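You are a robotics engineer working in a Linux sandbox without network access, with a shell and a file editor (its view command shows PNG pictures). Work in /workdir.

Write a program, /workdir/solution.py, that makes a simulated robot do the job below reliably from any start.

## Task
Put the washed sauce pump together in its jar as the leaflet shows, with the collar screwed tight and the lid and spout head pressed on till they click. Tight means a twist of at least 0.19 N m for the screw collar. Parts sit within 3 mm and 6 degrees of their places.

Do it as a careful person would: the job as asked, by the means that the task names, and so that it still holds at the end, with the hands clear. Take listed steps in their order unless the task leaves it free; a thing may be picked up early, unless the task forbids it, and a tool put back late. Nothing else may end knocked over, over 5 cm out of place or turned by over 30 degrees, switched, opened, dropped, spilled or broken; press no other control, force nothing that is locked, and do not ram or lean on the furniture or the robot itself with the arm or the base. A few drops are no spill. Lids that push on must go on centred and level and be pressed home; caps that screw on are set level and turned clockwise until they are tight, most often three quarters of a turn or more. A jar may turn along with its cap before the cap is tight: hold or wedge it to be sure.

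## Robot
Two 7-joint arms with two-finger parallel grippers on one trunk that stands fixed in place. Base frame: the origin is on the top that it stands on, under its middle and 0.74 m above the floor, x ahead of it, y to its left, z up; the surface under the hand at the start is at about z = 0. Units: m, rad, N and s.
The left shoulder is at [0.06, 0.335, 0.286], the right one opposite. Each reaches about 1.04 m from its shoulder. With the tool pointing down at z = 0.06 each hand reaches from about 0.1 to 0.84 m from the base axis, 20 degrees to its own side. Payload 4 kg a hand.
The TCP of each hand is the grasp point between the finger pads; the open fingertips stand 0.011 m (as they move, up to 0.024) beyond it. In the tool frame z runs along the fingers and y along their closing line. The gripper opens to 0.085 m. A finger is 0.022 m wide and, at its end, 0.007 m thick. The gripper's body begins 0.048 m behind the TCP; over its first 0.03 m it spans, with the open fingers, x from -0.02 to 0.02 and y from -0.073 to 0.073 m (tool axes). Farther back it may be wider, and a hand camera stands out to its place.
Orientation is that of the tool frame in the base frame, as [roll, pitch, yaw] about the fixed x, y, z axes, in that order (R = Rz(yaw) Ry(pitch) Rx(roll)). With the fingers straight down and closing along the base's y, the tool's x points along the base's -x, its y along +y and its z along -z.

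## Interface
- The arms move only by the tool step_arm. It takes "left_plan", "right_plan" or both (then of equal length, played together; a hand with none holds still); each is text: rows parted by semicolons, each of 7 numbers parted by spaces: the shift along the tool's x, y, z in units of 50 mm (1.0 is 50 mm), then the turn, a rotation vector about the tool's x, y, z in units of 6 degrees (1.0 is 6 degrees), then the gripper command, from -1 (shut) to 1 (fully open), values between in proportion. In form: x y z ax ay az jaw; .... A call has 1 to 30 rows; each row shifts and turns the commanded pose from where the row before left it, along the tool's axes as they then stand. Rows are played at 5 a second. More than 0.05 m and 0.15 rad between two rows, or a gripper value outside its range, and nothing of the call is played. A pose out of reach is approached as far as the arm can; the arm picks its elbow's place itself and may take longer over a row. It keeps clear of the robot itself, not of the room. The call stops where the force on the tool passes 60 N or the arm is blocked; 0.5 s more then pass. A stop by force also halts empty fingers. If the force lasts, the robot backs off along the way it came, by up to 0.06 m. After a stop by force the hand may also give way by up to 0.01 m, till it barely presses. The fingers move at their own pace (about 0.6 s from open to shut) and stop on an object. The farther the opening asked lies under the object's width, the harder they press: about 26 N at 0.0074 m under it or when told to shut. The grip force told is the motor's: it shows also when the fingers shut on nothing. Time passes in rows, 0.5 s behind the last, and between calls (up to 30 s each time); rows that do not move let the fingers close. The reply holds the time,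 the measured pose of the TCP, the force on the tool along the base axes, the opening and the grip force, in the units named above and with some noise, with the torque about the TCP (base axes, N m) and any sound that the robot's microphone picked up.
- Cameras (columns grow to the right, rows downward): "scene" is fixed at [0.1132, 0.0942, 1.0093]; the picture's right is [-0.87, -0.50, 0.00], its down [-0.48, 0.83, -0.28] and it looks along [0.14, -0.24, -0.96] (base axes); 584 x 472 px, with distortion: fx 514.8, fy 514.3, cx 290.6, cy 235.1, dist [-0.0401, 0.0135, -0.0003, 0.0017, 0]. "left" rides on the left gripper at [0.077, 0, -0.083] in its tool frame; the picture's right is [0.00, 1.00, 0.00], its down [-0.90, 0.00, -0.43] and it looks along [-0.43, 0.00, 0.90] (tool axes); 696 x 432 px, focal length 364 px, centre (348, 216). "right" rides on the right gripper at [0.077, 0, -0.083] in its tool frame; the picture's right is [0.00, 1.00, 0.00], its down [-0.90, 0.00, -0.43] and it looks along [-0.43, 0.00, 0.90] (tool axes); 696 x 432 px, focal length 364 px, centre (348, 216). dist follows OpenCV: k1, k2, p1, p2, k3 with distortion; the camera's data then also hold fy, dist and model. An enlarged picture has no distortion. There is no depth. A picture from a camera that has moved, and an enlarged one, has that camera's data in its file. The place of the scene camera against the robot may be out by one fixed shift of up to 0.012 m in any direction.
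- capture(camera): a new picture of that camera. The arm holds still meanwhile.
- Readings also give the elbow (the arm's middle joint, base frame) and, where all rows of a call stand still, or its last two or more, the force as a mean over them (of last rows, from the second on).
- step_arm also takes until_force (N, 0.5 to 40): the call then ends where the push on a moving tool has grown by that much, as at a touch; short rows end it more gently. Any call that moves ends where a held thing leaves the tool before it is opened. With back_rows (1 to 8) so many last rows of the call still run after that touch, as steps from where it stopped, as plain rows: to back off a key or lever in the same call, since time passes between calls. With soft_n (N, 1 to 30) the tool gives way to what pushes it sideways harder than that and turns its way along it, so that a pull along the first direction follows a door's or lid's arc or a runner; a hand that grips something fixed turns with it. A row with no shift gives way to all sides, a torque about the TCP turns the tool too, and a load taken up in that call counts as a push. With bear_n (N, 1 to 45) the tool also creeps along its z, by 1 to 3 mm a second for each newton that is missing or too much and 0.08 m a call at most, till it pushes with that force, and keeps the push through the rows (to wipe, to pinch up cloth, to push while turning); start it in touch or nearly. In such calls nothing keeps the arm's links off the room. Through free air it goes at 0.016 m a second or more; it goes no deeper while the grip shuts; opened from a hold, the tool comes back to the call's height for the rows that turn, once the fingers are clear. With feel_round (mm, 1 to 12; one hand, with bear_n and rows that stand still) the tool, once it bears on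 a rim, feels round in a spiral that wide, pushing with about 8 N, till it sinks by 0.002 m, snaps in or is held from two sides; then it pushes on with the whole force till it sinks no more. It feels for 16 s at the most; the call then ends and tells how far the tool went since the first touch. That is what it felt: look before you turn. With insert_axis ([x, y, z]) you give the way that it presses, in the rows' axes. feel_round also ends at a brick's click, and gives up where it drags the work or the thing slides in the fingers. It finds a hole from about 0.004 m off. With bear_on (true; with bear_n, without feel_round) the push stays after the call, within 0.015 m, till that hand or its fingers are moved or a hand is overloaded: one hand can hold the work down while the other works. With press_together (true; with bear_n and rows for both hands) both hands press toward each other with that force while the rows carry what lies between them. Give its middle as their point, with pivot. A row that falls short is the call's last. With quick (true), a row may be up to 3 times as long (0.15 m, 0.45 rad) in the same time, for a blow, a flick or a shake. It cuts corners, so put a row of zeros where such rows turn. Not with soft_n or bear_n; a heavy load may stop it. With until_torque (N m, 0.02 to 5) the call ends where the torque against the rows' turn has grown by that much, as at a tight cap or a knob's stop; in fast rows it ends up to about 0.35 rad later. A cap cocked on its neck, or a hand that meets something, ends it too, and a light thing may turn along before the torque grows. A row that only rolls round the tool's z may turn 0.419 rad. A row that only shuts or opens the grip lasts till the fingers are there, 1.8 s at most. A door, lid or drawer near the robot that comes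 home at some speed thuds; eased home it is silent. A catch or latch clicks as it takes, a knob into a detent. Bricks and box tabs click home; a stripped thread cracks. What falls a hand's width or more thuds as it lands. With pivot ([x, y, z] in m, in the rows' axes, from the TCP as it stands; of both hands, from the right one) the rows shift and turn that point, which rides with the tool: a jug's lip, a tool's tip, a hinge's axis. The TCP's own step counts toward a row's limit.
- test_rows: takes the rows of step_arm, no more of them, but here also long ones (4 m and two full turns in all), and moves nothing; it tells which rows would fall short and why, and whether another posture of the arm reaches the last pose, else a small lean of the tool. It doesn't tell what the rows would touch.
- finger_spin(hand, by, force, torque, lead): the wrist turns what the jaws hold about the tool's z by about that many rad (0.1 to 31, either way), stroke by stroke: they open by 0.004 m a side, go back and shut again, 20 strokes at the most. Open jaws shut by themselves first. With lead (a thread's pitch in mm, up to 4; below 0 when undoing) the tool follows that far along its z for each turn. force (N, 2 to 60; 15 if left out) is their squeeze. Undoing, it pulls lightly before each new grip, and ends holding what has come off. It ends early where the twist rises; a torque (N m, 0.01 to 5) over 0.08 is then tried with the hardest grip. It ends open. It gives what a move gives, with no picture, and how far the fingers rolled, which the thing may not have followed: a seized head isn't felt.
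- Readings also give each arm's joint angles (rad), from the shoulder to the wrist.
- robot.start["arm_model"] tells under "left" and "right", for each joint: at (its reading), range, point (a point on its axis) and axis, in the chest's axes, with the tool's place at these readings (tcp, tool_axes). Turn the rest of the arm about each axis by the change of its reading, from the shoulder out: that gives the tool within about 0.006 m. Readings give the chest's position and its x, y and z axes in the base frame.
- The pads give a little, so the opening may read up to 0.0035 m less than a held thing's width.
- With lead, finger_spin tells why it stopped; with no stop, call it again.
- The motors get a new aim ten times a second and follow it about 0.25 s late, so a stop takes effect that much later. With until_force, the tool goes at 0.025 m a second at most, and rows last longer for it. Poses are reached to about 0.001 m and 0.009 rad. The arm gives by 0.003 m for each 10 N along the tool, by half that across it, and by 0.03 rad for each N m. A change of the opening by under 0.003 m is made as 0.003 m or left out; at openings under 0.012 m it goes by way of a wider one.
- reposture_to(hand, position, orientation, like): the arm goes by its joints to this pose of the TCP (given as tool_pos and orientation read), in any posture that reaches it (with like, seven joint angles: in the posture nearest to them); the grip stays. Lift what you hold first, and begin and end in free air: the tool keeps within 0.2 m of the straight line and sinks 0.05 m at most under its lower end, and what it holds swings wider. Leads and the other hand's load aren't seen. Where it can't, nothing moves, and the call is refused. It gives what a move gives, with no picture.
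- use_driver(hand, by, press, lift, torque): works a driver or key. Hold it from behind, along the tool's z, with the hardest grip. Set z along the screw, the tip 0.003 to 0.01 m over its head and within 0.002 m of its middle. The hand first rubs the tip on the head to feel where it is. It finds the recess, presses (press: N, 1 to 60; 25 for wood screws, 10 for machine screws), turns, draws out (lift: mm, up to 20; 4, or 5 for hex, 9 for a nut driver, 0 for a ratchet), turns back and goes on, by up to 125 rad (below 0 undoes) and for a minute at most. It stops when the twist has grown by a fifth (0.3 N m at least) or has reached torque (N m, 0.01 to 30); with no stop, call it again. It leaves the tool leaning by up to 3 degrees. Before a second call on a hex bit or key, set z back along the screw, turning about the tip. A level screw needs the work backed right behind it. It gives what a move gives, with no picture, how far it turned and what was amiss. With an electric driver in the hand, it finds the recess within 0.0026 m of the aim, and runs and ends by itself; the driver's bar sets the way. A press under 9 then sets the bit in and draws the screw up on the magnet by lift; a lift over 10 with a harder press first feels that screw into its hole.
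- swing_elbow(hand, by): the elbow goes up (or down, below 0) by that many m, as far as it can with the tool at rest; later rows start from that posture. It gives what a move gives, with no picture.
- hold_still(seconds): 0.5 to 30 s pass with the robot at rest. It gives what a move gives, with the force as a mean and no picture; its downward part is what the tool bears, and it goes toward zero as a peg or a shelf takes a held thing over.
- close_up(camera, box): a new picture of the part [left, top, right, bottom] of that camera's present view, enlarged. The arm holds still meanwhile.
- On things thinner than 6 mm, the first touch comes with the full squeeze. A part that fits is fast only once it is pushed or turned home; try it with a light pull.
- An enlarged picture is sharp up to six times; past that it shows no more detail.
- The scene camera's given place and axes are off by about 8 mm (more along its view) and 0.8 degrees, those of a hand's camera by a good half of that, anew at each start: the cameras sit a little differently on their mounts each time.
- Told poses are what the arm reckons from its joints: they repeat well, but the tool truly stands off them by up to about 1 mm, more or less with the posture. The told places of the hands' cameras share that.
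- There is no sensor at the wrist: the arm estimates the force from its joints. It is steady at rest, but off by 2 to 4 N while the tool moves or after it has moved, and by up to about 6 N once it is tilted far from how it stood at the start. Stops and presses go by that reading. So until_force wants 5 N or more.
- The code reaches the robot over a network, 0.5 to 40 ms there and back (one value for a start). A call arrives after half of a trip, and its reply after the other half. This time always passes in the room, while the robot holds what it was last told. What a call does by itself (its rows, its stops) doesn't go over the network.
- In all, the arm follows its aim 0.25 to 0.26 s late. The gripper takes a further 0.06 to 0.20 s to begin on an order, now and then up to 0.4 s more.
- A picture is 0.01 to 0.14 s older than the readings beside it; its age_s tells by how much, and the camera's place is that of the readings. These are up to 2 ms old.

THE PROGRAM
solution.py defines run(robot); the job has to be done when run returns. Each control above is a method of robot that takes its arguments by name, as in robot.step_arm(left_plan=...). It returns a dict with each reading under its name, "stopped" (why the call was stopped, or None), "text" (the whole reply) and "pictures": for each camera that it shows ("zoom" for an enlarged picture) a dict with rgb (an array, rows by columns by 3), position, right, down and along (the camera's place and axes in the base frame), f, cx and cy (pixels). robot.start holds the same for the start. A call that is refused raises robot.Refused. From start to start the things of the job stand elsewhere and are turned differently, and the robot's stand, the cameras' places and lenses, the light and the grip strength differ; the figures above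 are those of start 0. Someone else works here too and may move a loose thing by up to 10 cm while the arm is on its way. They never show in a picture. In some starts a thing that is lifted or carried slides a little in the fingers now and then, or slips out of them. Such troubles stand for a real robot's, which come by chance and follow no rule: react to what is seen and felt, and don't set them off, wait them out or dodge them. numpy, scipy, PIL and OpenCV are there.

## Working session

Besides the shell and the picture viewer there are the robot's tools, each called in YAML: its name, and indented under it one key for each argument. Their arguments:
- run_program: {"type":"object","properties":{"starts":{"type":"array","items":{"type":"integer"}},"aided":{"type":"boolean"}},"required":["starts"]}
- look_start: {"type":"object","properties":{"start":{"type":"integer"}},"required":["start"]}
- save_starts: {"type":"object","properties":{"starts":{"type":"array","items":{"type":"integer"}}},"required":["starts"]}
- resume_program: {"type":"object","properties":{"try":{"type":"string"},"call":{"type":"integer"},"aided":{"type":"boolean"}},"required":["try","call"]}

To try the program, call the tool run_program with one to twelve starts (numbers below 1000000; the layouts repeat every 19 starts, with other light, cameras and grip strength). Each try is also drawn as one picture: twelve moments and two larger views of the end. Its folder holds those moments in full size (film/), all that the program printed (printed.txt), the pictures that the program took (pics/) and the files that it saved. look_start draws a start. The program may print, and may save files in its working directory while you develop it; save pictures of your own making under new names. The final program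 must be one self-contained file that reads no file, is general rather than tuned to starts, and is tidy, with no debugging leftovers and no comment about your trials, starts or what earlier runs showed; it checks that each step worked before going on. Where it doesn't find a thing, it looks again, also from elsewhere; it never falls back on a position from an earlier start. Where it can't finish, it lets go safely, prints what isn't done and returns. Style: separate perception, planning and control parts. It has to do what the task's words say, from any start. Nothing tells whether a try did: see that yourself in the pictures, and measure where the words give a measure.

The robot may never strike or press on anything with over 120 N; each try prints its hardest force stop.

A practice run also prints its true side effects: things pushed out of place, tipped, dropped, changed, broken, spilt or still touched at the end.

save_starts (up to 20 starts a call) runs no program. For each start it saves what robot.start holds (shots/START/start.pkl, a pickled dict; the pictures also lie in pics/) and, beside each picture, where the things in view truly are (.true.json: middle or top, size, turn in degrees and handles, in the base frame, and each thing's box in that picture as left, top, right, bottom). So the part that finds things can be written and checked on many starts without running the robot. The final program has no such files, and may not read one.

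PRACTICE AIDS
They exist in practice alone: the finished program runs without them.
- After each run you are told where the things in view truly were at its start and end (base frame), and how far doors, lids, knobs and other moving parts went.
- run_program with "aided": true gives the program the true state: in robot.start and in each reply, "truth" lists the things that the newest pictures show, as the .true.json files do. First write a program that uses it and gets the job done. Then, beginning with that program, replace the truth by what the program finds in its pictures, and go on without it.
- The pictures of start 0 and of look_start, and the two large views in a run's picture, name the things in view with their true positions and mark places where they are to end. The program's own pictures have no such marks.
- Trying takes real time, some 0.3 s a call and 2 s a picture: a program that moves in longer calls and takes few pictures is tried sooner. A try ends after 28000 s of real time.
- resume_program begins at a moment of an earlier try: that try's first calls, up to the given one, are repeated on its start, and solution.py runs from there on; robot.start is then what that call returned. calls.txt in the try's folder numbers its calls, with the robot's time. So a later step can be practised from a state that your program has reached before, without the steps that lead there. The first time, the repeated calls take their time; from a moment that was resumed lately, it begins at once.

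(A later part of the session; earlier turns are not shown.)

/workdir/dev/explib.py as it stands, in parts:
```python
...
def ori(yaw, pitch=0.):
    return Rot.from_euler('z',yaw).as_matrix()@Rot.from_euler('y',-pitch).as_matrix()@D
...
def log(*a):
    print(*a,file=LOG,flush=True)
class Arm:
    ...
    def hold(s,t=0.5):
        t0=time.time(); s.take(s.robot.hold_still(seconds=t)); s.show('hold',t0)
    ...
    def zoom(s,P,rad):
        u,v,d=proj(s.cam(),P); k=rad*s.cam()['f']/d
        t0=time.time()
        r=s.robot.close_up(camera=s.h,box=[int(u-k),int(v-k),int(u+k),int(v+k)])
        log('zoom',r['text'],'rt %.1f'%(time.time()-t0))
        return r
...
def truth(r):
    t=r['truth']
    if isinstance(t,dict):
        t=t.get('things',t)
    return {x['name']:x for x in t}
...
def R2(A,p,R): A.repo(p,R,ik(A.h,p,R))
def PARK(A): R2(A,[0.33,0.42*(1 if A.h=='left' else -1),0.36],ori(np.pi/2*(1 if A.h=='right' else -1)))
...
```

View /workdir/v/a.png

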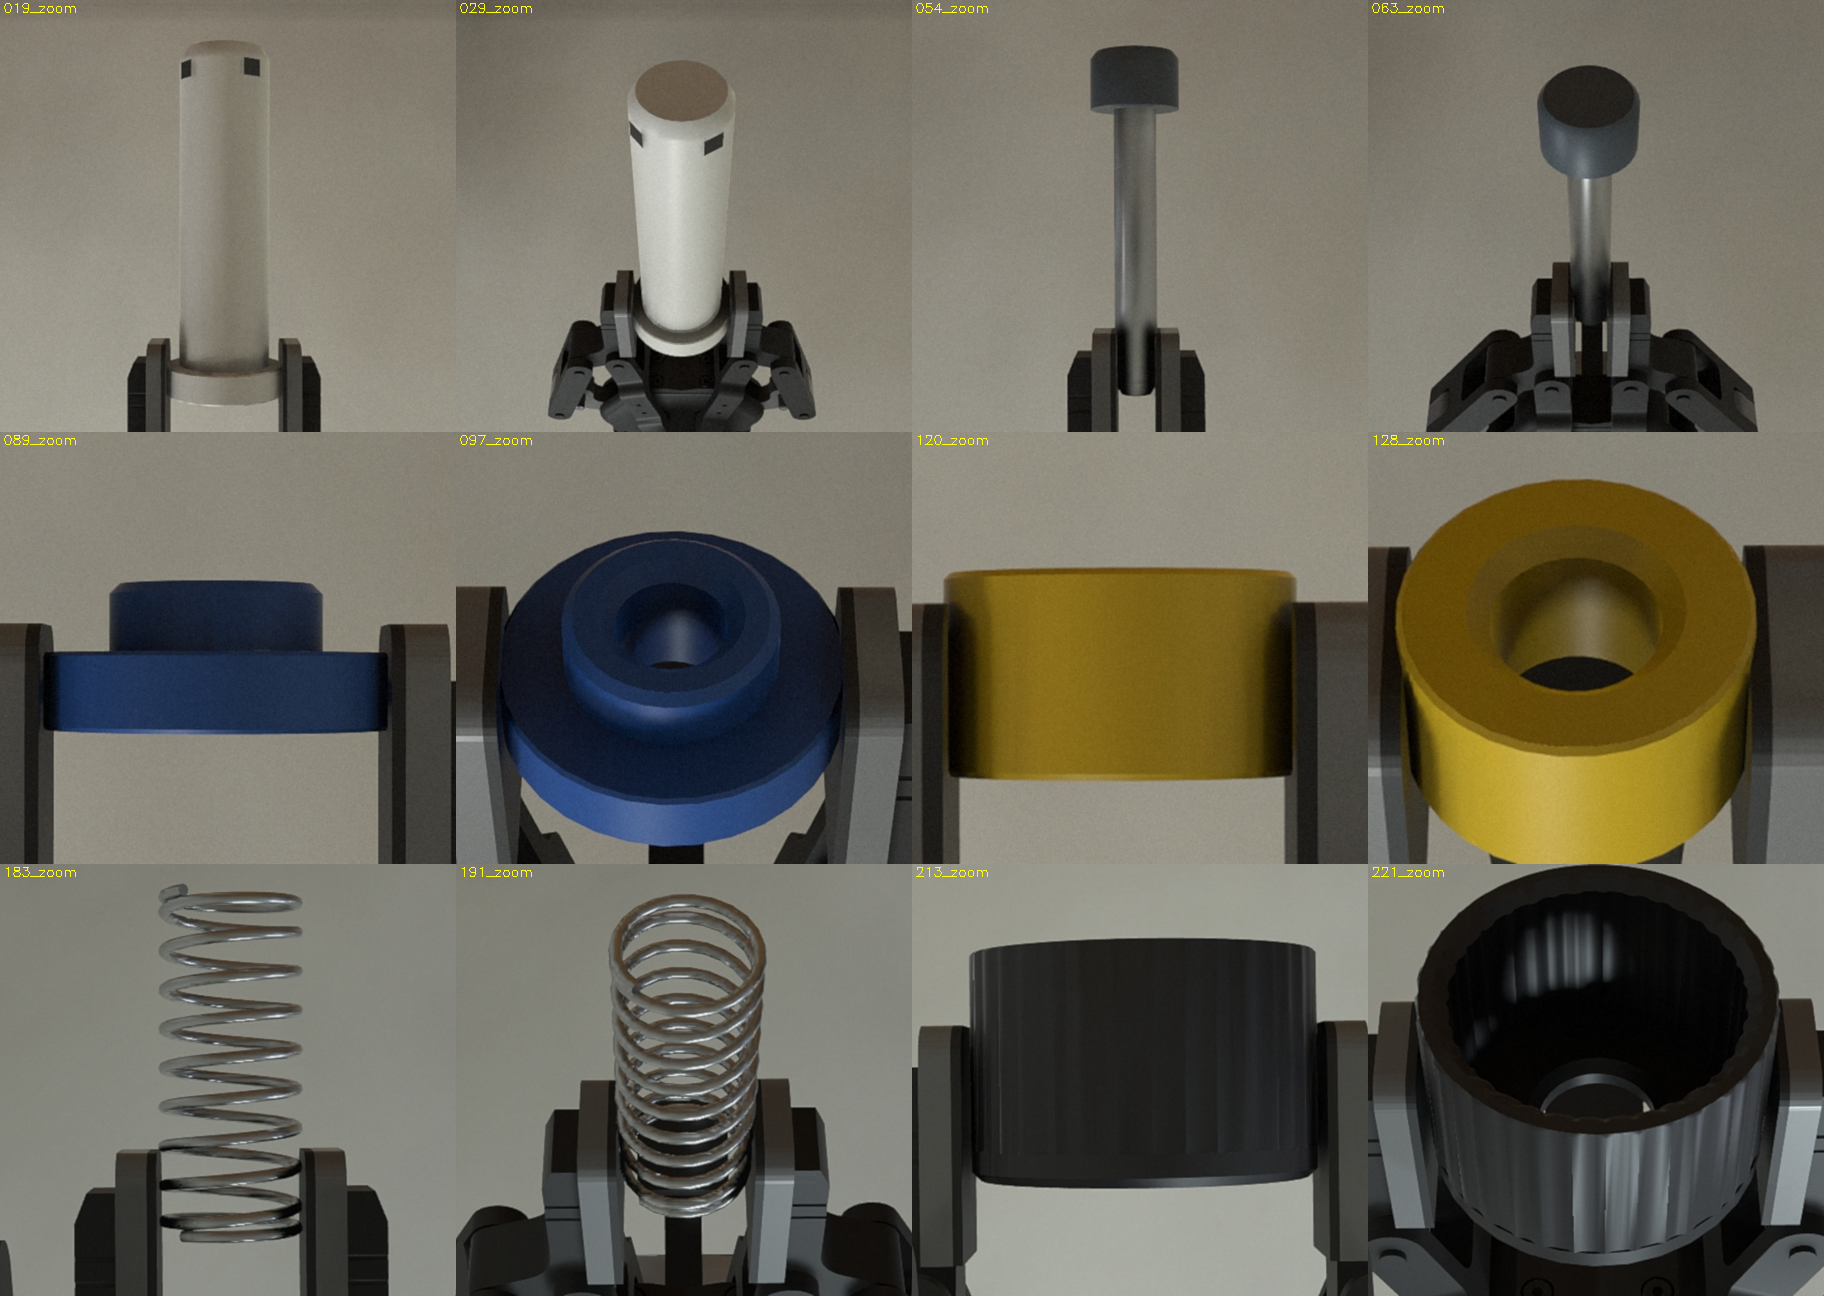

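View /workdir/v/b.png

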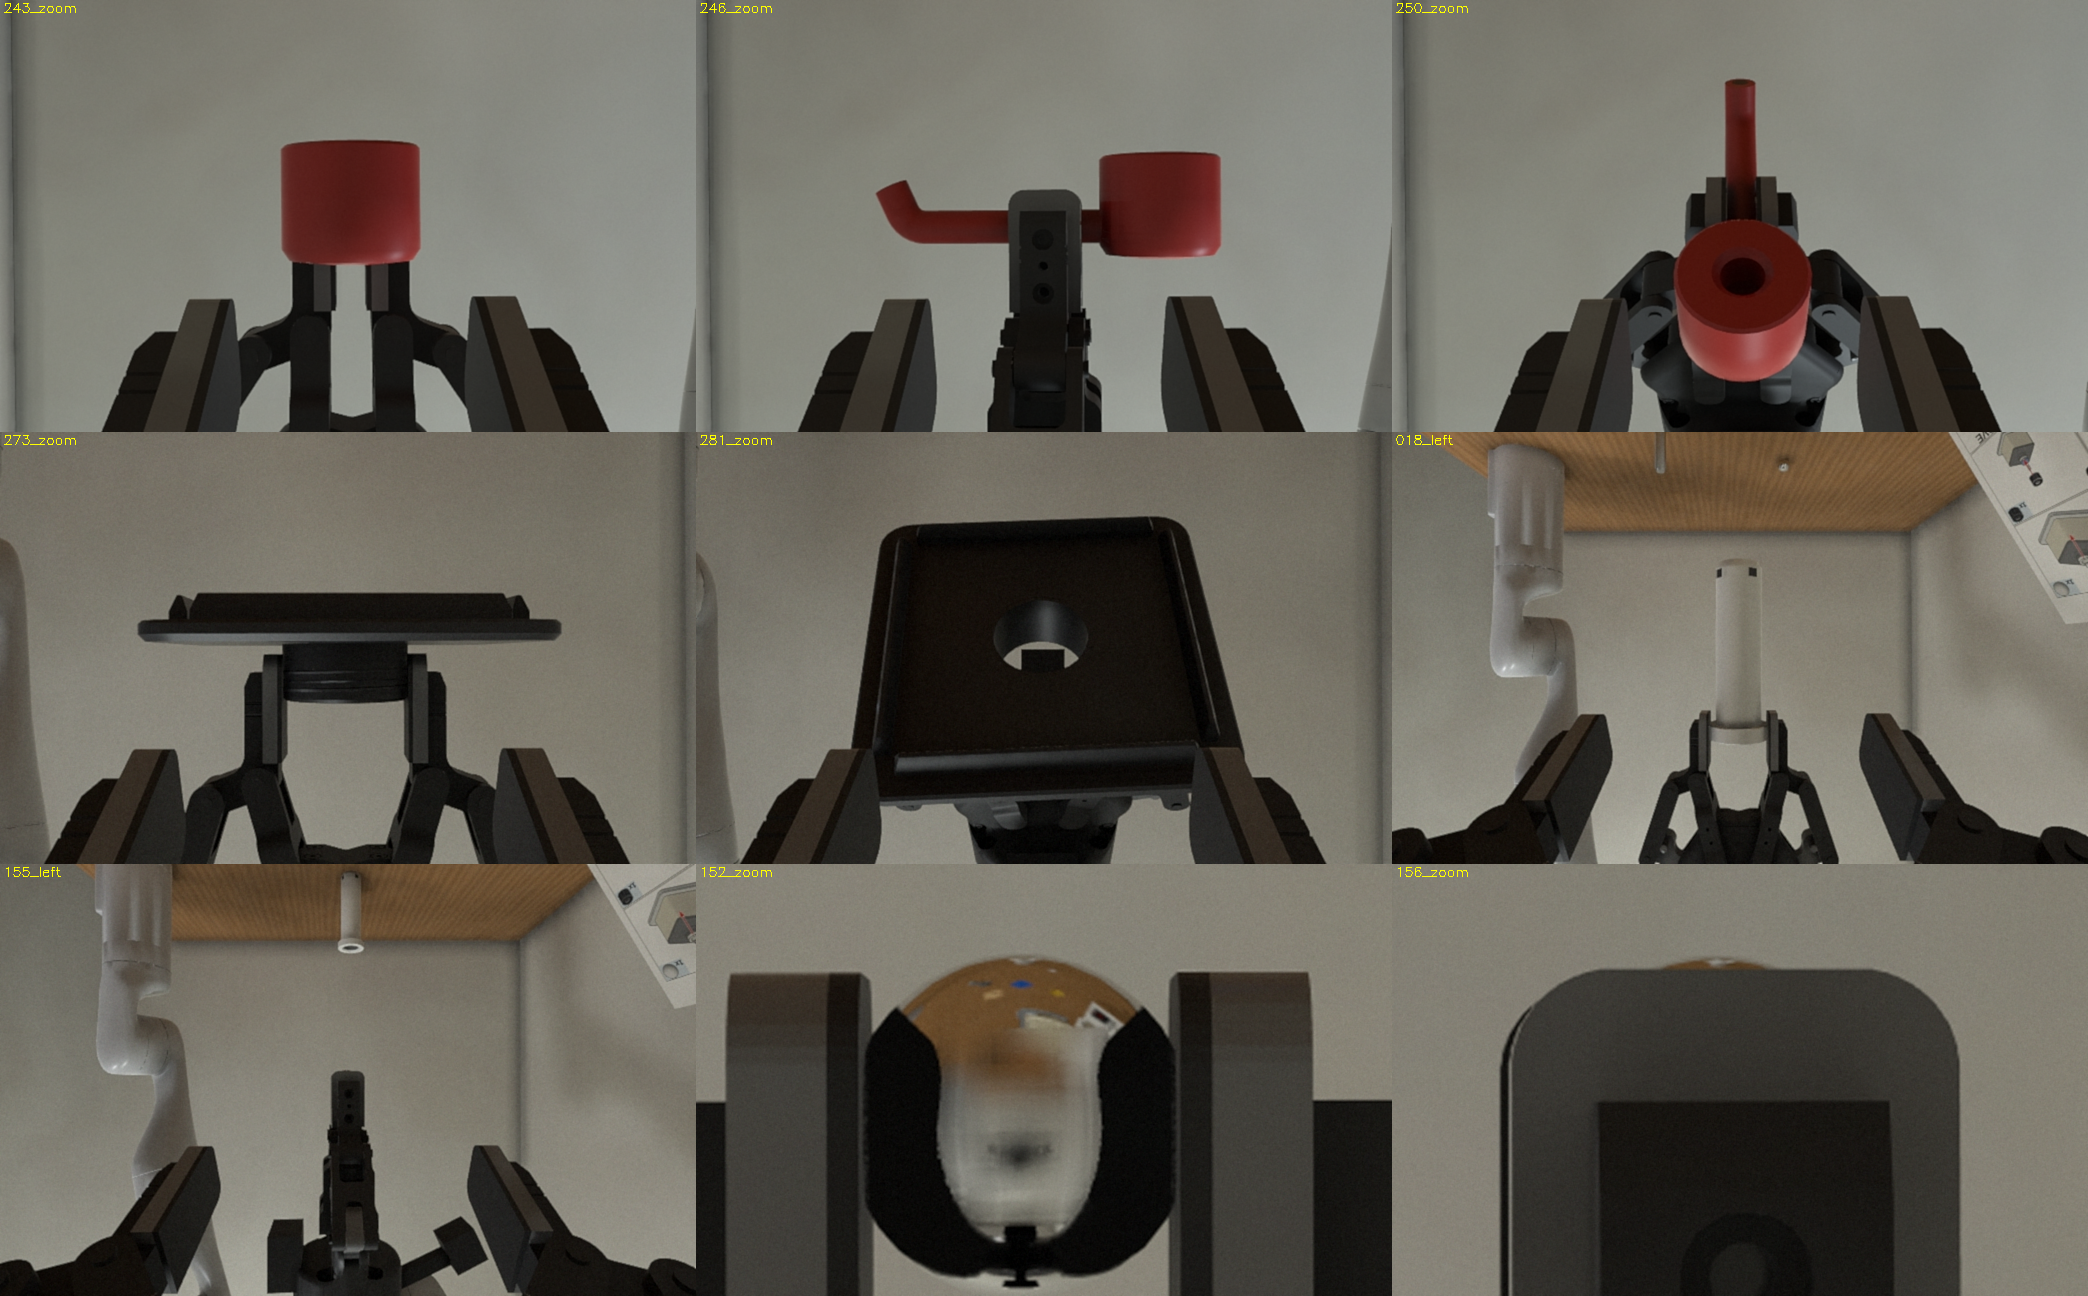

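```bash
cd /workdir; cat > dev/e3.py <<'EOF'
def run(robot):
    L,R=Arm(robot,'left'),Arm(robot,'right')
    T=truth(robot.start); recs=[]
    def rec(A,r,kind):
        k='zoom' if 'zoom' in r['pictures'] else A.h
        p=dict(r['pictures'][k]); p.update(hand=A.h,kind=kind,tp=A.p,tR=A.R,w=A.w,q=A.q,truth=r['truth'])
        p['rgb']=cv2.imencode('.png',p['rgb'])[1]
        recs.append(p)
    PARK(L);PARK(R)
    r=robot.capture(camera='scene'); T.update(truth(r)); p=dict(r['pictures']['scene']); p.update(kind='scene',hand='scene',truth=r['truth']); p['rgb']=cv2.imencode('.png',p['rgb'])[1]; recs.append(p)
    for A,s in ((L,1),(R,-1)):
        for (x,y,yaw) in [(0.33,0.42,-np.pi/2),(0.33,0.2,-np.pi/2),(0.33,0.0,-np.pi/2),(0.33,0.0,-np.pi),(0.33,0.0,-1.5*np.pi),(0.34,0.25,-1.5*np.pi)]:
            try:
                R2(A,[x,s*y,0.38],ori(s*yaw)); A.hold()
            except robot.Refused as e:
                log('REFUSED',A.h,x,y,yaw,e); continue
            r=robot.capture(camera=A.h); T.update(truth(r)); rec(A,r,'survey')
        c=np.array(T['sauce jar']['centre'])
        az=np.arctan2(c[1]-s*0.3354,c[0]-0.06)
        for z,qs in ((0.30,[2.3,0,-2.3]),(0.2,[-2.3,0,2.3])):
            for q7 in qs:
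                try:
                    R2(A,[c[0],c[1],z],ori(az+np.pi+q7)); A.hold()
                except robot.Refused as e:
                    log('REFUSED',A.h,z,q7,e); continue
                rec(A,A.zoom([c[0],c[1],0.1],0.085),'jar')
        R2(A,[c[0],c[1],0.33],ori(az+np.pi+2.3))
        PARK(A)
    pickle.dump((T,recs),open('recs.pkl','wb'))
EOF
cat dev/explib.py dev/e3.py > solution.py
```

```text
(no output)
```

run_program:
  starts: [12,19,20,21,22,23,24,25,26,27,28,29]
  aided: true

```text
start 12: the program ran to its end; ended at 180 s after 79 calls; force stops 0; side effects: none; picture: runs/006_start12/film.png
truly, at the start (base frame, m): sauce jar middle [0.457, 0.086, 0.05], turned -3.0 degrees; pump barrel middle [0.385, -0.377, 0.061], turned 55.0 degrees; valve ball middle [0.448, -0.327, 0.009], turned 109.0 degrees; pump spring middle [0.319, 0.141, 0.029], turned -136.0 degrees; pump plunger middle [0.293, -0.173, 0.048], turned 34.0 degrees; guide bush middle [0.383, -0.134, 0.009], turned -9.0 degrees; portion ring middle [0.474, -0.116, 0.008], turned -107.0 degrees; jar lid middle [0.232, 0.274, 0.017], turned -3.0 degrees; screw collar middle [0.307, 0.388, 0.018], turned -167.0 degrees; spout head middle [0.397, 0.241, 0.016], turned -141.0 degrees; leaflet middle [0.665, 0.047, 0.133], turned -88.0 degrees; ball rest middle [0.309, -0.085, 0.01], turned -90.0 degrees
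truly, at the end (base frame, m): sauce jar middle [0.457, 0.086, 0.05], turned -3.0 degrees; pump barrel middle [0.385, -0.377, 0.061], turned 55.0 degrees; valve ball middle [0.448, -0.327, 0.009], turned 109.0 degrees; pump spring middle [0.319, 0.141, 0.029], turned -136.0 degrees; pump plunger middle [0.293, -0.173, 0.048], turned 34.0 degrees; guide bush middle [0.383, -0.134, 0.009], turned -9.0 degrees; portion ring middle [0.474, -0.116, 0.008], turned -107.0 degrees; jar lid middle [0.232, 0.274, 0.017], turned -3.0 degrees; screw collar middle [0.307, 0.388, 0.018], turned -167.0 degrees; spout head middle [0.397, 0.241, 0.016], turned -141.0 degrees

start 19: the program ran to its end; ended at 180 s after 79 calls; force stops 0; side effects: none; picture: runs/006_start19/film.png
truly, at the start (base frame, m): sauce jar middle [0.41, -0.096, 0.05], turned -88.0 degrees; pump barrel middle [0.349, -0.364, 0.061], turned -33.0 degrees; valve ball middle [0.395, 0.048, 0.009], turned 100.0 degrees; pump spring middle [0.468, -0.237, 0.029], turned -12.0 degrees; pump plunger middle [0.18, -0.252, 0.048], turned 142.0 degrees; guide bush middle [0.191, -0.399, 0.009], turned 133.0 degrees; portion ring middle [0.222, -0.081, 0.008], turned -18.0 degrees; jar lid middle [0.241, 0.066, 0.017], turned -13.0 degrees; screw collar middle [0.415, 0.256, 0.018], turned -153.0 degrees; spout head middle [0.417, 0.107, 0.016], turned -77.0 degrees; leaflet middle [0.677, -0.12, 0.133], turned -88.0 degrees; ball rest middle [0.309, -0.235, 0.01], turned -90.0 degrees
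truly, at the end (base frame, m): sauce jar middle [0.41, -0.096, 0.05], turned -88.0 degrees; pump barrel middle [0.349, -0.364, 0.061], turned -33.0 degrees; valve ball middle [0.395, 0.048, 0.009], turned 100.0 degrees; pump spring middle [0.468, -0.237, 0.029], turned -12.0 degrees; pump plunger middle [0.18, -0.252, 0.048], turned 142.0 degrees; guide bush middle [0.191, -0.399, 0.009], turned 133.0 degrees; portion ring middle [0.222, -0.081, 0.008], turned -18.0 degrees; jar lid middle [0.241, 0.066, 0.017], turned -13.0 degrees; screw collar middle [0.415, 0.256, 0.018], turned -153.0 degrees; spout head middle [0.417, 0.107, 0.016], turned -77.0 degrees; ball rest middle [0.309, -0.235, 0.01], turned -90.0 degrees

start 20: the program ran to its end; ended at 180 s after 79 calls; force stops 0; side effects: none; picture: runs/006_start20/film.png
truly, at the start (base frame, m): sauce jar middle [0.277, 0.047, 0.05], turned 79.0 degrees; pump barrel middle [0.333, -0.242, 0.061], turned -131.0 degrees; valve ball middle [0.544, -0.025, 0.009], turned -121.0 degrees; pump spring middle [0.45, -0.048, 0.029], turned -52.0 degrees; pump plunger middle [0.504, -0.132, 0.048], turned 45.0 degrees; guide bush middle [0.434, -0.154, 0.009], turned 100.0 degrees; portion ring middle [0.342, -0.368, 0.008], turned 117.0 degrees; jar lid middle [0.306, 0.237, 0.017], turned 160.0 degrees; screw collar middle [0.477, 0.02, 0.018], turned 110.0 degrees; spout head middle [0.482, 0.333, 0.016], turned -177.0 degrees; leaflet middle [0.675, 0.035, 0.133], turned -89.0 degrees; ball rest middle [0.309, -0.135, 0.01], turned -90.0 degrees
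truly, at the end (base frame, m): sauce jar middle [0.277, 0.047, 0.05], turned 79.0 degrees; pump barrel middle [0.333, -0.242, 0.061], turned -131.0 degrees; valve ball middle [0.544, -0.025, 0.009], turned -121.0 degrees; pump spring middle [0.45, -0.048, 0.029], turned -52.0 degrees; pump plunger middle [0.504, -0.132, 0.048], turned 45.0 degrees; guide bush middle [0.434, -0.154, 0.009], turned 100.0 degrees; portion ring middle [0.342, -0.368, 0.008], turned 117.0 degrees; jar lid middle [0.306, 0.237, 0.017], turned 160.0 degrees; screw collar middle [0.477, 0.02, 0.018], turned 110.0 degrees; spout head middle [0.482, 0.333, 0.016], turned -177.0 degrees

start 21: the program ran to its end; ended at 182 s after 79 calls; force stops 0; side effects: none; picture: runs/006_start21/film.png
truly, at the start (base frame, m): sauce jar middle [0.368, 0.01, 0.05], turned 172.0 degrees; pump barrel middle [0.377, 0.154, 0.061], turned -26.0 degrees; valve ball middle [0.414, -0.35, 0.009], turned 172.0 degrees; pump spring middle [0.186, -0.04, 0.029], turned 101.0 degrees; pump plunger middle [0.516, -0.112, 0.048], turned 108.0 degrees; guide bush middle [0.381, -0.146, 0.009], turned 136.0 degrees; jar lid middle [0.188, 0.2, 0.017], turned -117.0 degrees; screw collar middle [0.361, 0.281, 0.018], turned -106.0 degrees; spout head middle [0.296, 0.43, 0.016], turned 149.0 degrees; leaflet middle [0.67, 0.066, 0.133], turned -94.0 degrees; ball rest middle [0.309, -0.135, 0.01], turned -90.0 degrees
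truly, at the end (base frame, m): sauce jar middle [0.368, 0.01, 0.05], turned 172.0 degrees; pump barrel middle [0.377, 0.154, 0.061], turned -26.0 degrees; valve ball middle [0.414, -0.35, 0.009], turned 172.0 degrees; pump spring middle [0.186, -0.04, 0.029], turned 101.0 degrees; pump plunger middle [0.516, -0.112, 0.048], turned 108.0 degrees; guide bush middle [0.381, -0.146, 0.009], turned 136.0 degrees; portion ring middle [0.331, -0.381, 0.008], turned 178.0 degrees; jar lid middle [0.188, 0.2, 0.017], turned -117.0 degrees; screw collar middle [0.361, 0.281, 0.018], turned -106.0 degrees; spout head middle [0.296, 0.43, 0.016], turned 149.0 degrees

start 22: the program ran to its end; ended at 182 s after 79 calls; force stops 0; side effects: none; picture: runs/006_start22/film.png
truly, at the start (base frame, m): sauce jar middle [0.268, -0.021, 0.05], turned -94.0 degrees; pump barrel middle [0.412, -0.33, 0.061], turned -94.0 degrees; valve ball middle [0.44, 0.031, 0.009], turned -136.0 degrees; pump spring middle [0.185, -0.278, 0.029], turned -121.0 degrees; pump plunger middle [0.432, -0.416, 0.048], turned 85.0 degrees; guide bush middle [0.428, -0.104, 0.009], turned 67.0 degrees; portion ring middle [0.385, -0.222, 0.008], turned -120.0 degrees; jar lid middle [0.241, 0.162, 0.017], turned -106.0 degrees; screw collar middle [0.377, 0.327, 0.018], turned 143.0 degrees; spout head middle [0.422, 0.141, 0.016], turned -100.0 degrees; ball rest middle [0.259, -0.185, 0.01], turned -90.0 degrees; leaflet middle [0.609, -0.105, 0.133], turned -89.0 degrees
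truly, at the end (base frame, m): sauce jar middle [0.268, -0.021, 0.05], turned -94.0 degrees; pump barrel middle [0.412, -0.33, 0.061], turned -94.0 degrees; valve ball middle [0.44, 0.031, 0.009], turned -136.0 degrees; pump spring middle [0.185, -0.278, 0.029], turned -121.0 degrees; pump plunger middle [0.432, -0.416, 0.048], turned 85.0 degrees; guide bush middle [0.428, -0.104, 0.009], turned 67.0 degrees; portion ring middle [0.385, -0.222, 0.008], turned -120.0 degrees; jar lid middle [0.241, 0.162, 0.017], turned -106.0 degrees; screw collar middle [0.377, 0.327, 0.018], turned 143.0 degrees; spout head middle [0.422, 0.141, 0.016], turned -100.0 degrees; ball rest middle [0.259, -0.185, 0.01], turned -90.0 degrees

start 23: the program ran to its end; ended at 181 s after 79 calls; force stops 0; side effects: none; picture: runs/006_start23/film.png
truly, at the start (base frame, m): sauce jar middle [0.362, 0.089, 0.05], turned 86.0 degrees; pump barrel middle [0.417, -0.105, 0.061], turned 143.0 degrees; valve ball middle [0.291, -0.237, 0.009], turned 178.0 degrees; pump spring middle [0.542, -0.015, 0.029], turned -106.0 degrees; pump plunger middle [0.494, -0.191, 0.048], turned 116.0 degrees; guide bush middle [0.128, -0.061, 0.009], turned 56.0 degrees; portion ring middle [0.393, -0.307, 0.008], turned -178.0 degrees; jar lid middle [0.226, 0.257, 0.017], turned 179.0 degrees; screw collar middle [0.356, 0.32, 0.018], turned 156.0 degrees; spout head middle [0.473, 0.472, 0.016], turned 80.0 degrees; ball rest middle [0.309, -0.035, 0.01], turned -90.0 degrees; leaflet middle [0.673, 0.103, 0.133], turned -91.0 degrees
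truly, at the end (base frame, m): sauce jar middle [0.362, 0.089, 0.05], turned 86.0 degrees; pump barrel middle [0.417, -0.105, 0.061], turned 143.0 degrees; valve ball middle [0.291, -0.237, 0.009], turned 178.0 degrees; pump spring middle [0.542, -0.015, 0.029], turned -106.0 degrees; pump plunger middle [0.494, -0.191, 0.048], turned 116.0 degrees; guide bush middle [0.128, -0.061, 0.009], turned 56.0 degrees; portion ring middle [0.393, -0.307, 0.008], turned -178.0 degrees; jar lid middle [0.226, 0.257, 0.017], turned 179.0 degrees; screw collar middle [0.356, 0.32, 0.018], turned 156.0 degrees; spout head middle [0.473, 0.472, 0.016], turned 80.0 degrees

start 24: the program ran to its end; ended at 181 s after 79 calls; force stops 0; side effects: none; picture: runs/006_start24/film.png
truly, at the start (base frame, m): sauce jar middle [0.332, 0.124, 0.05], turned -13.0 degrees; pump barrel middle [0.331, -0.139, 0.061], turned 112.0 degrees; valve ball middle [0.45, -0.239, 0.009], turned 40.0 degrees; pump spring middle [0.425, -0.159, 0.029], turned 99.0 degrees; pump plunger middle [0.18, -0.231, 0.048], turned 165.0 degrees; guide bush middle [0.172, -0.111, 0.009], turned -38.0 degrees; portion ring middle [0.478, -0.032, 0.008], turned -111.0 degrees; jar lid middle [0.339, 0.335, 0.017], turned -101.0 degrees; screw collar middle [0.483, 0.326, 0.018], turned -43.0 degrees; spout head middle [0.162, 0.226, 0.016], turned -173.0 degrees; leaflet middle [0.656, 0.098, 0.133], turned -88.0 degrees; ball rest middle [0.309, -0.035, 0.01], turned -90.0 degrees
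truly, at the end (base frame, m): sauce jar middle [0.332, 0.124, 0.05], turned -13.0 degrees; pump barrel middle [0.331, -0.139, 0.061], turned 112.0 degrees; valve ball middle [0.45, -0.239, 0.009], turned 40.0 degrees; pump spring middle [0.425, -0.159, 0.029], turned 99.0 degrees; pump plunger middle [0.18, -0.231, 0.048], turned 165.0 degrees; guide bush middle [0.172, -0.111, 0.009], turned -38.0 degrees; portion ring middle [0.478, -0.032, 0.008], turned -111.0 degrees; jar lid middle [0.339, 0.335, 0.017], turned -101.0 degrees; screw collar middle [0.483, 0.326, 0.018], turned -43.0 degrees; spout head middle [0.162, 0.226, 0.016], turned -173.0 degrees

start 25: the program ran to its end; ended at 180 s after 79 calls; force stops 0; side effects: none; picture: runs/006_start25/film.png
truly, at the start (base frame, m): sauce jar middle [0.221, 0.073, 0.05], turned -6.0 degrees; pump barrel middle [0.396, -0.321, 0.061], turned -28.0 degrees; valve ball middle [0.399, -0.071, 0.009], turned 8.0 degrees; pump spring middle [0.465, -0.177, 0.029], turned -58.0 degrees; pump plunger middle [0.352, -0.064, 0.048], turned -80.0 degrees; guide bush middle [0.345, -0.135, 0.009], turned -80.0 degrees; portion ring middle [0.482, -0.052, 0.008], turned 156.0 degrees; jar lid middle [0.301, 0.242, 0.017], turned 177.0 degrees; screw collar middle [0.473, 0.224, 0.018], turned -179.0 degrees; spout head middle [0.391, 0.099, 0.016], turned -38.0 degrees; ball rest middle [0.259, -0.085, 0.01], turned -90.0 degrees; leaflet middle [0.638, 0.055, 0.133], turned -90.0 degrees
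truly, at the end (base frame, m): sauce jar middle [0.221, 0.073, 0.05], turned -6.0 degrees; pump barrel middle [0.396, -0.321, 0.061], turned -28.0 degrees; valve ball middle [0.399, -0.071, 0.009], turned 8.0 degrees; pump spring middle [0.465, -0.177, 0.029], turned -58.0 degrees; pump plunger middle [0.352, -0.064, 0.048], turned -80.0 degrees; guide bush middle [0.345, -0.135, 0.009], turned -80.0 degrees; portion ring middle [0.482, -0.052, 0.008], turned 156.0 degrees; jar lid middle [0.301, 0.242, 0.017], turned 177.0 degrees; screw collar middle [0.473, 0.224, 0.018], turned -179.0 degrees; spout head middle [0.391, 0.099, 0.016], turned -38.0 degrees

start 26: the program ran to its end; ended at 174 s after 79 calls; force stops 0; side effects: none; picture: runs/006_start26/film.png
truly, at the start (base frame, m): sauce jar middle [0.299, -0.049, 0.05], turned -101.0 degrees; pump barrel middle [0.434, -0.183, 0.061], turned 80.0 degrees; valve ball middle [0.229, -0.302, 0.009], turned -110.0 degrees; pump spring middle [0.152, 0.062, 0.029], turned -114.0 degrees; pump plunger middle [0.157, -0.131, 0.048], turned -173.0 degrees; guide bush middle [0.325, -0.334, 0.009], turned -25.0 degrees; portion ring middle [0.407, -0.298, 0.008], turned 130.0 degrees; jar lid middle [0.24, 0.162, 0.017], turned 176.0 degrees; screw collar middle [0.449, -0.03, 0.018], turned -127.0 degrees; spout head middle [0.397, 0.23, 0.016], turned 118.0 degrees; leaflet middle [0.628, 0.006, 0.133], turned -91.0 degrees; ball rest middle [0.259, -0.185, 0.01], turned -90.0 degrees
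truly, at the end (base frame, m): sauce jar middle [0.299, -0.049, 0.05], turned -101.0 degrees; pump barrel middle [0.434, -0.183, 0.061], turned 80.0 degrees; valve ball middle [0.229, -0.302, 0.009], turned -110.0 degrees; pump spring middle [0.152, 0.062, 0.029], turned -114.0 degrees; pump plunger middle [0.157, -0.131, 0.048], turned -173.0 degrees; guide bush middle [0.325, -0.334, 0.009], turned -25.0 degrees; portion ring middle [0.407, -0.298, 0.008], turned 130.0 degrees; jar lid middle [0.24, 0.162, 0.017], turned 176.0 degrees; screw collar middle [0.449, -0.03, 0.018], turned -127.0 degrees; spout head middle [0.397, 0.23, 0.016], turned 118.0 degrees; ball rest middle [0.259, -0.185, 0.01], turned -90.0 degrees

start 27: the program ran to its end; ended at 174 s after 79 calls; force stops 0; side effects: none; picture: runs/006_start27/film.png
truly, at the start (base frame, m): sauce jar middle [0.282, -0.002, 0.05], turned 83.0 degrees; pump barrel middle [0.436, -0.042, 0.061], turned -120.0 degrees; valve ball middle [0.289, -0.427, 0.009], turned 63.0 degrees; pump spring middle [0.295, -0.272, 0.029], turned 148.0 degrees; pump plunger middle [0.422, -0.211, 0.048], turned -95.0 degrees; guide bush middle [0.348, -0.326, 0.009], turned -176.0 degrees; portion ring middle [0.264, -0.407, 0.008], turned 144.0 degrees; jar lid middle [0.226, 0.219, 0.017], turned -126.0 degrees; screw collar middle [0.195, 0.371, 0.018], turned 125.0 degrees; spout head middle [0.433, 0.358, 0.016], turned 68.0 degrees; leaflet middle [0.682, -0.039, 0.133], turned -89.0 degrees; ball rest middle [0.309, -0.135, 0.01], turned -90.0 degrees
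truly, at the end (base frame, m): sauce jar middle [0.282, -0.002, 0.05], turned 83.0 degrees; pump barrel middle [0.436, -0.042, 0.061], turned -120.0 degrees; valve ball middle [0.289, -0.427, 0.009], turned 63.0 degrees; pump spring middle [0.295, -0.272, 0.029], turned 148.0 degrees; pump plunger middle [0.422, -0.211, 0.048], turned -95.0 degrees; guide bush middle [0.348, -0.326, 0.009], turned -176.0 degrees; portion ring middle [0.264, -0.407, 0.008], turned 144.0 degrees; jar lid middle [0.226, 0.219, 0.017], turned -126.0 degrees; screw collar middle [0.195, 0.371, 0.018], turned 125.0 degrees; spout head middle [0.433, 0.358, 0.016], turned 68.0 degrees

start 28: the program ran to its end; ended at 180 s after 79 calls; force stops 0; side effects: none; picture: runs/006_start28/film.png
truly, at the start (base frame, m): sauce jar middle [0.385, 0.001, 0.05], turned 169.0 degrees; pump barrel middle [0.353, -0.241, 0.061], turned 26.0 degrees; valve ball middle [0.331, -0.374, 0.009], turned 11.0 degrees; pump spring middle [0.211, 0.016, 0.029], turned 122.0 degrees; pump plunger middle [0.092, -0.217, 0.048], turned -110.0 degrees; guide bush middle [0.251, -0.333, 0.009], turned -127.0 degrees; portion ring middle [0.142, 0.007, 0.008], turned -94.0 degrees; jar lid middle [0.189, 0.147, 0.017], turned 14.0 degrees; screw collar middle [0.387, 0.265, 0.018], turned 0.0 degrees; spout head middle [0.485, 0.375, 0.016], turned -119.0 degrees; leaflet middle [0.622, 0.04, 0.133], turned -88.0 degrees; ball rest middle [0.259, -0.135, 0.01], turned -90.0 degrees
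truly, at the end (base frame, m): sauce jar middle [0.385, 0.001, 0.05], turned 169.0 degrees; pump barrel middle [0.353, -0.241, 0.061], turned 26.0 degrees; valve ball middle [0.331, -0.374, 0.009], turned 11.0 degrees; pump spring middle [0.211, 0.016, 0.029], turned 122.0 degrees; pump plunger middle [0.092, -0.217, 0.048], turned -110.0 degrees; guide bush middle [0.251, -0.333, 0.009], turned -127.0 degrees; portion ring middle [0.142, 0.007, 0.008], turned -94.0 degrees; jar lid middle [0.189, 0.147, 0.017], turned 14.0 degrees; screw collar middle [0.387, 0.265, 0.018], turned 0.0 degrees; spout head middle [0.485, 0.375, 0.016], turned -119.0 degrees

start 29: the program ran to its end; ended at 180 s after 79 calls; force stops 0; side effects: none; picture: runs/006_start29/film.png
truly, at the start (base frame, m): sauce jar middle [0.243, -0.022, 0.05], turned 73.0 degrees; pump barrel middle [0.169, -0.374, 0.061], turned 64.0 degrees; valve ball middle [0.376, -0.434, 0.009], turned -53.0 degrees; pump spring middle [0.444, -0.336, 0.029], turned -146.0 degrees; pump plunger middle [0.383, -0.151, 0.048], turned 95.0 degrees; guide bush middle [0.274, -0.261, 0.009], turned 124.0 degrees; portion ring middle [0.319, -0.182, 0.008], turned -81.0 degrees; jar lid middle [0.127, 0.172, 0.017], turned 110.0 degrees; spout head middle [0.392, 0.115, 0.016], turned 83.0 degrees; leaflet middle [0.592, -0.021, 0.133], turned -84.0 degrees; ball rest middle [0.259, -0.185, 0.01], turned -90.0 degrees
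truly, at the end (base frame, m): sauce jar middle [0.243, -0.022, 0.05], turned 73.0 degrees; pump barrel middle [0.169, -0.374, 0.061], turned 64.0 degrees; valve ball middle [0.376, -0.434, 0.009], turned -53.0 degrees; pump spring middle [0.444, -0.336, 0.029], turned -146.0 degrees; pump plunger middle [0.383, -0.151, 0.048], turned 95.0 degrees; guide bush middle [0.274, -0.261, 0.009], turned 124.0 degrees; portion ring middle [0.319, -0.182, 0.008], turned -81.0 degrees; jar lid middle [0.127, 0.172, 0.017], turned 110.0 degrees; screw collar middle [0.214, 0.315, 0.018], turned -163.0 degrees; spout head middle [0.392, 0.115, 0.016], turned 83.0 degrees; ball rest middle [0.259, -0.185, 0.01], turned -90.0 degrees
```

```bash
cd /workdir; grep -h REFUSED runs/0*/log.txt | cut -c1-250; ls runs; du -sh runs; df -h . | tail -1
```

```text
002_start3
003_start3
004_start3
005_start12
006_start12
006_start19
006_start20
006_start21
006_start22
006_start23
006_start24
006_start25
006_start26
006_start27
006_start28
006_start29
343M	runs
/dev/vda        252G  1.8G   80G   3% /
```

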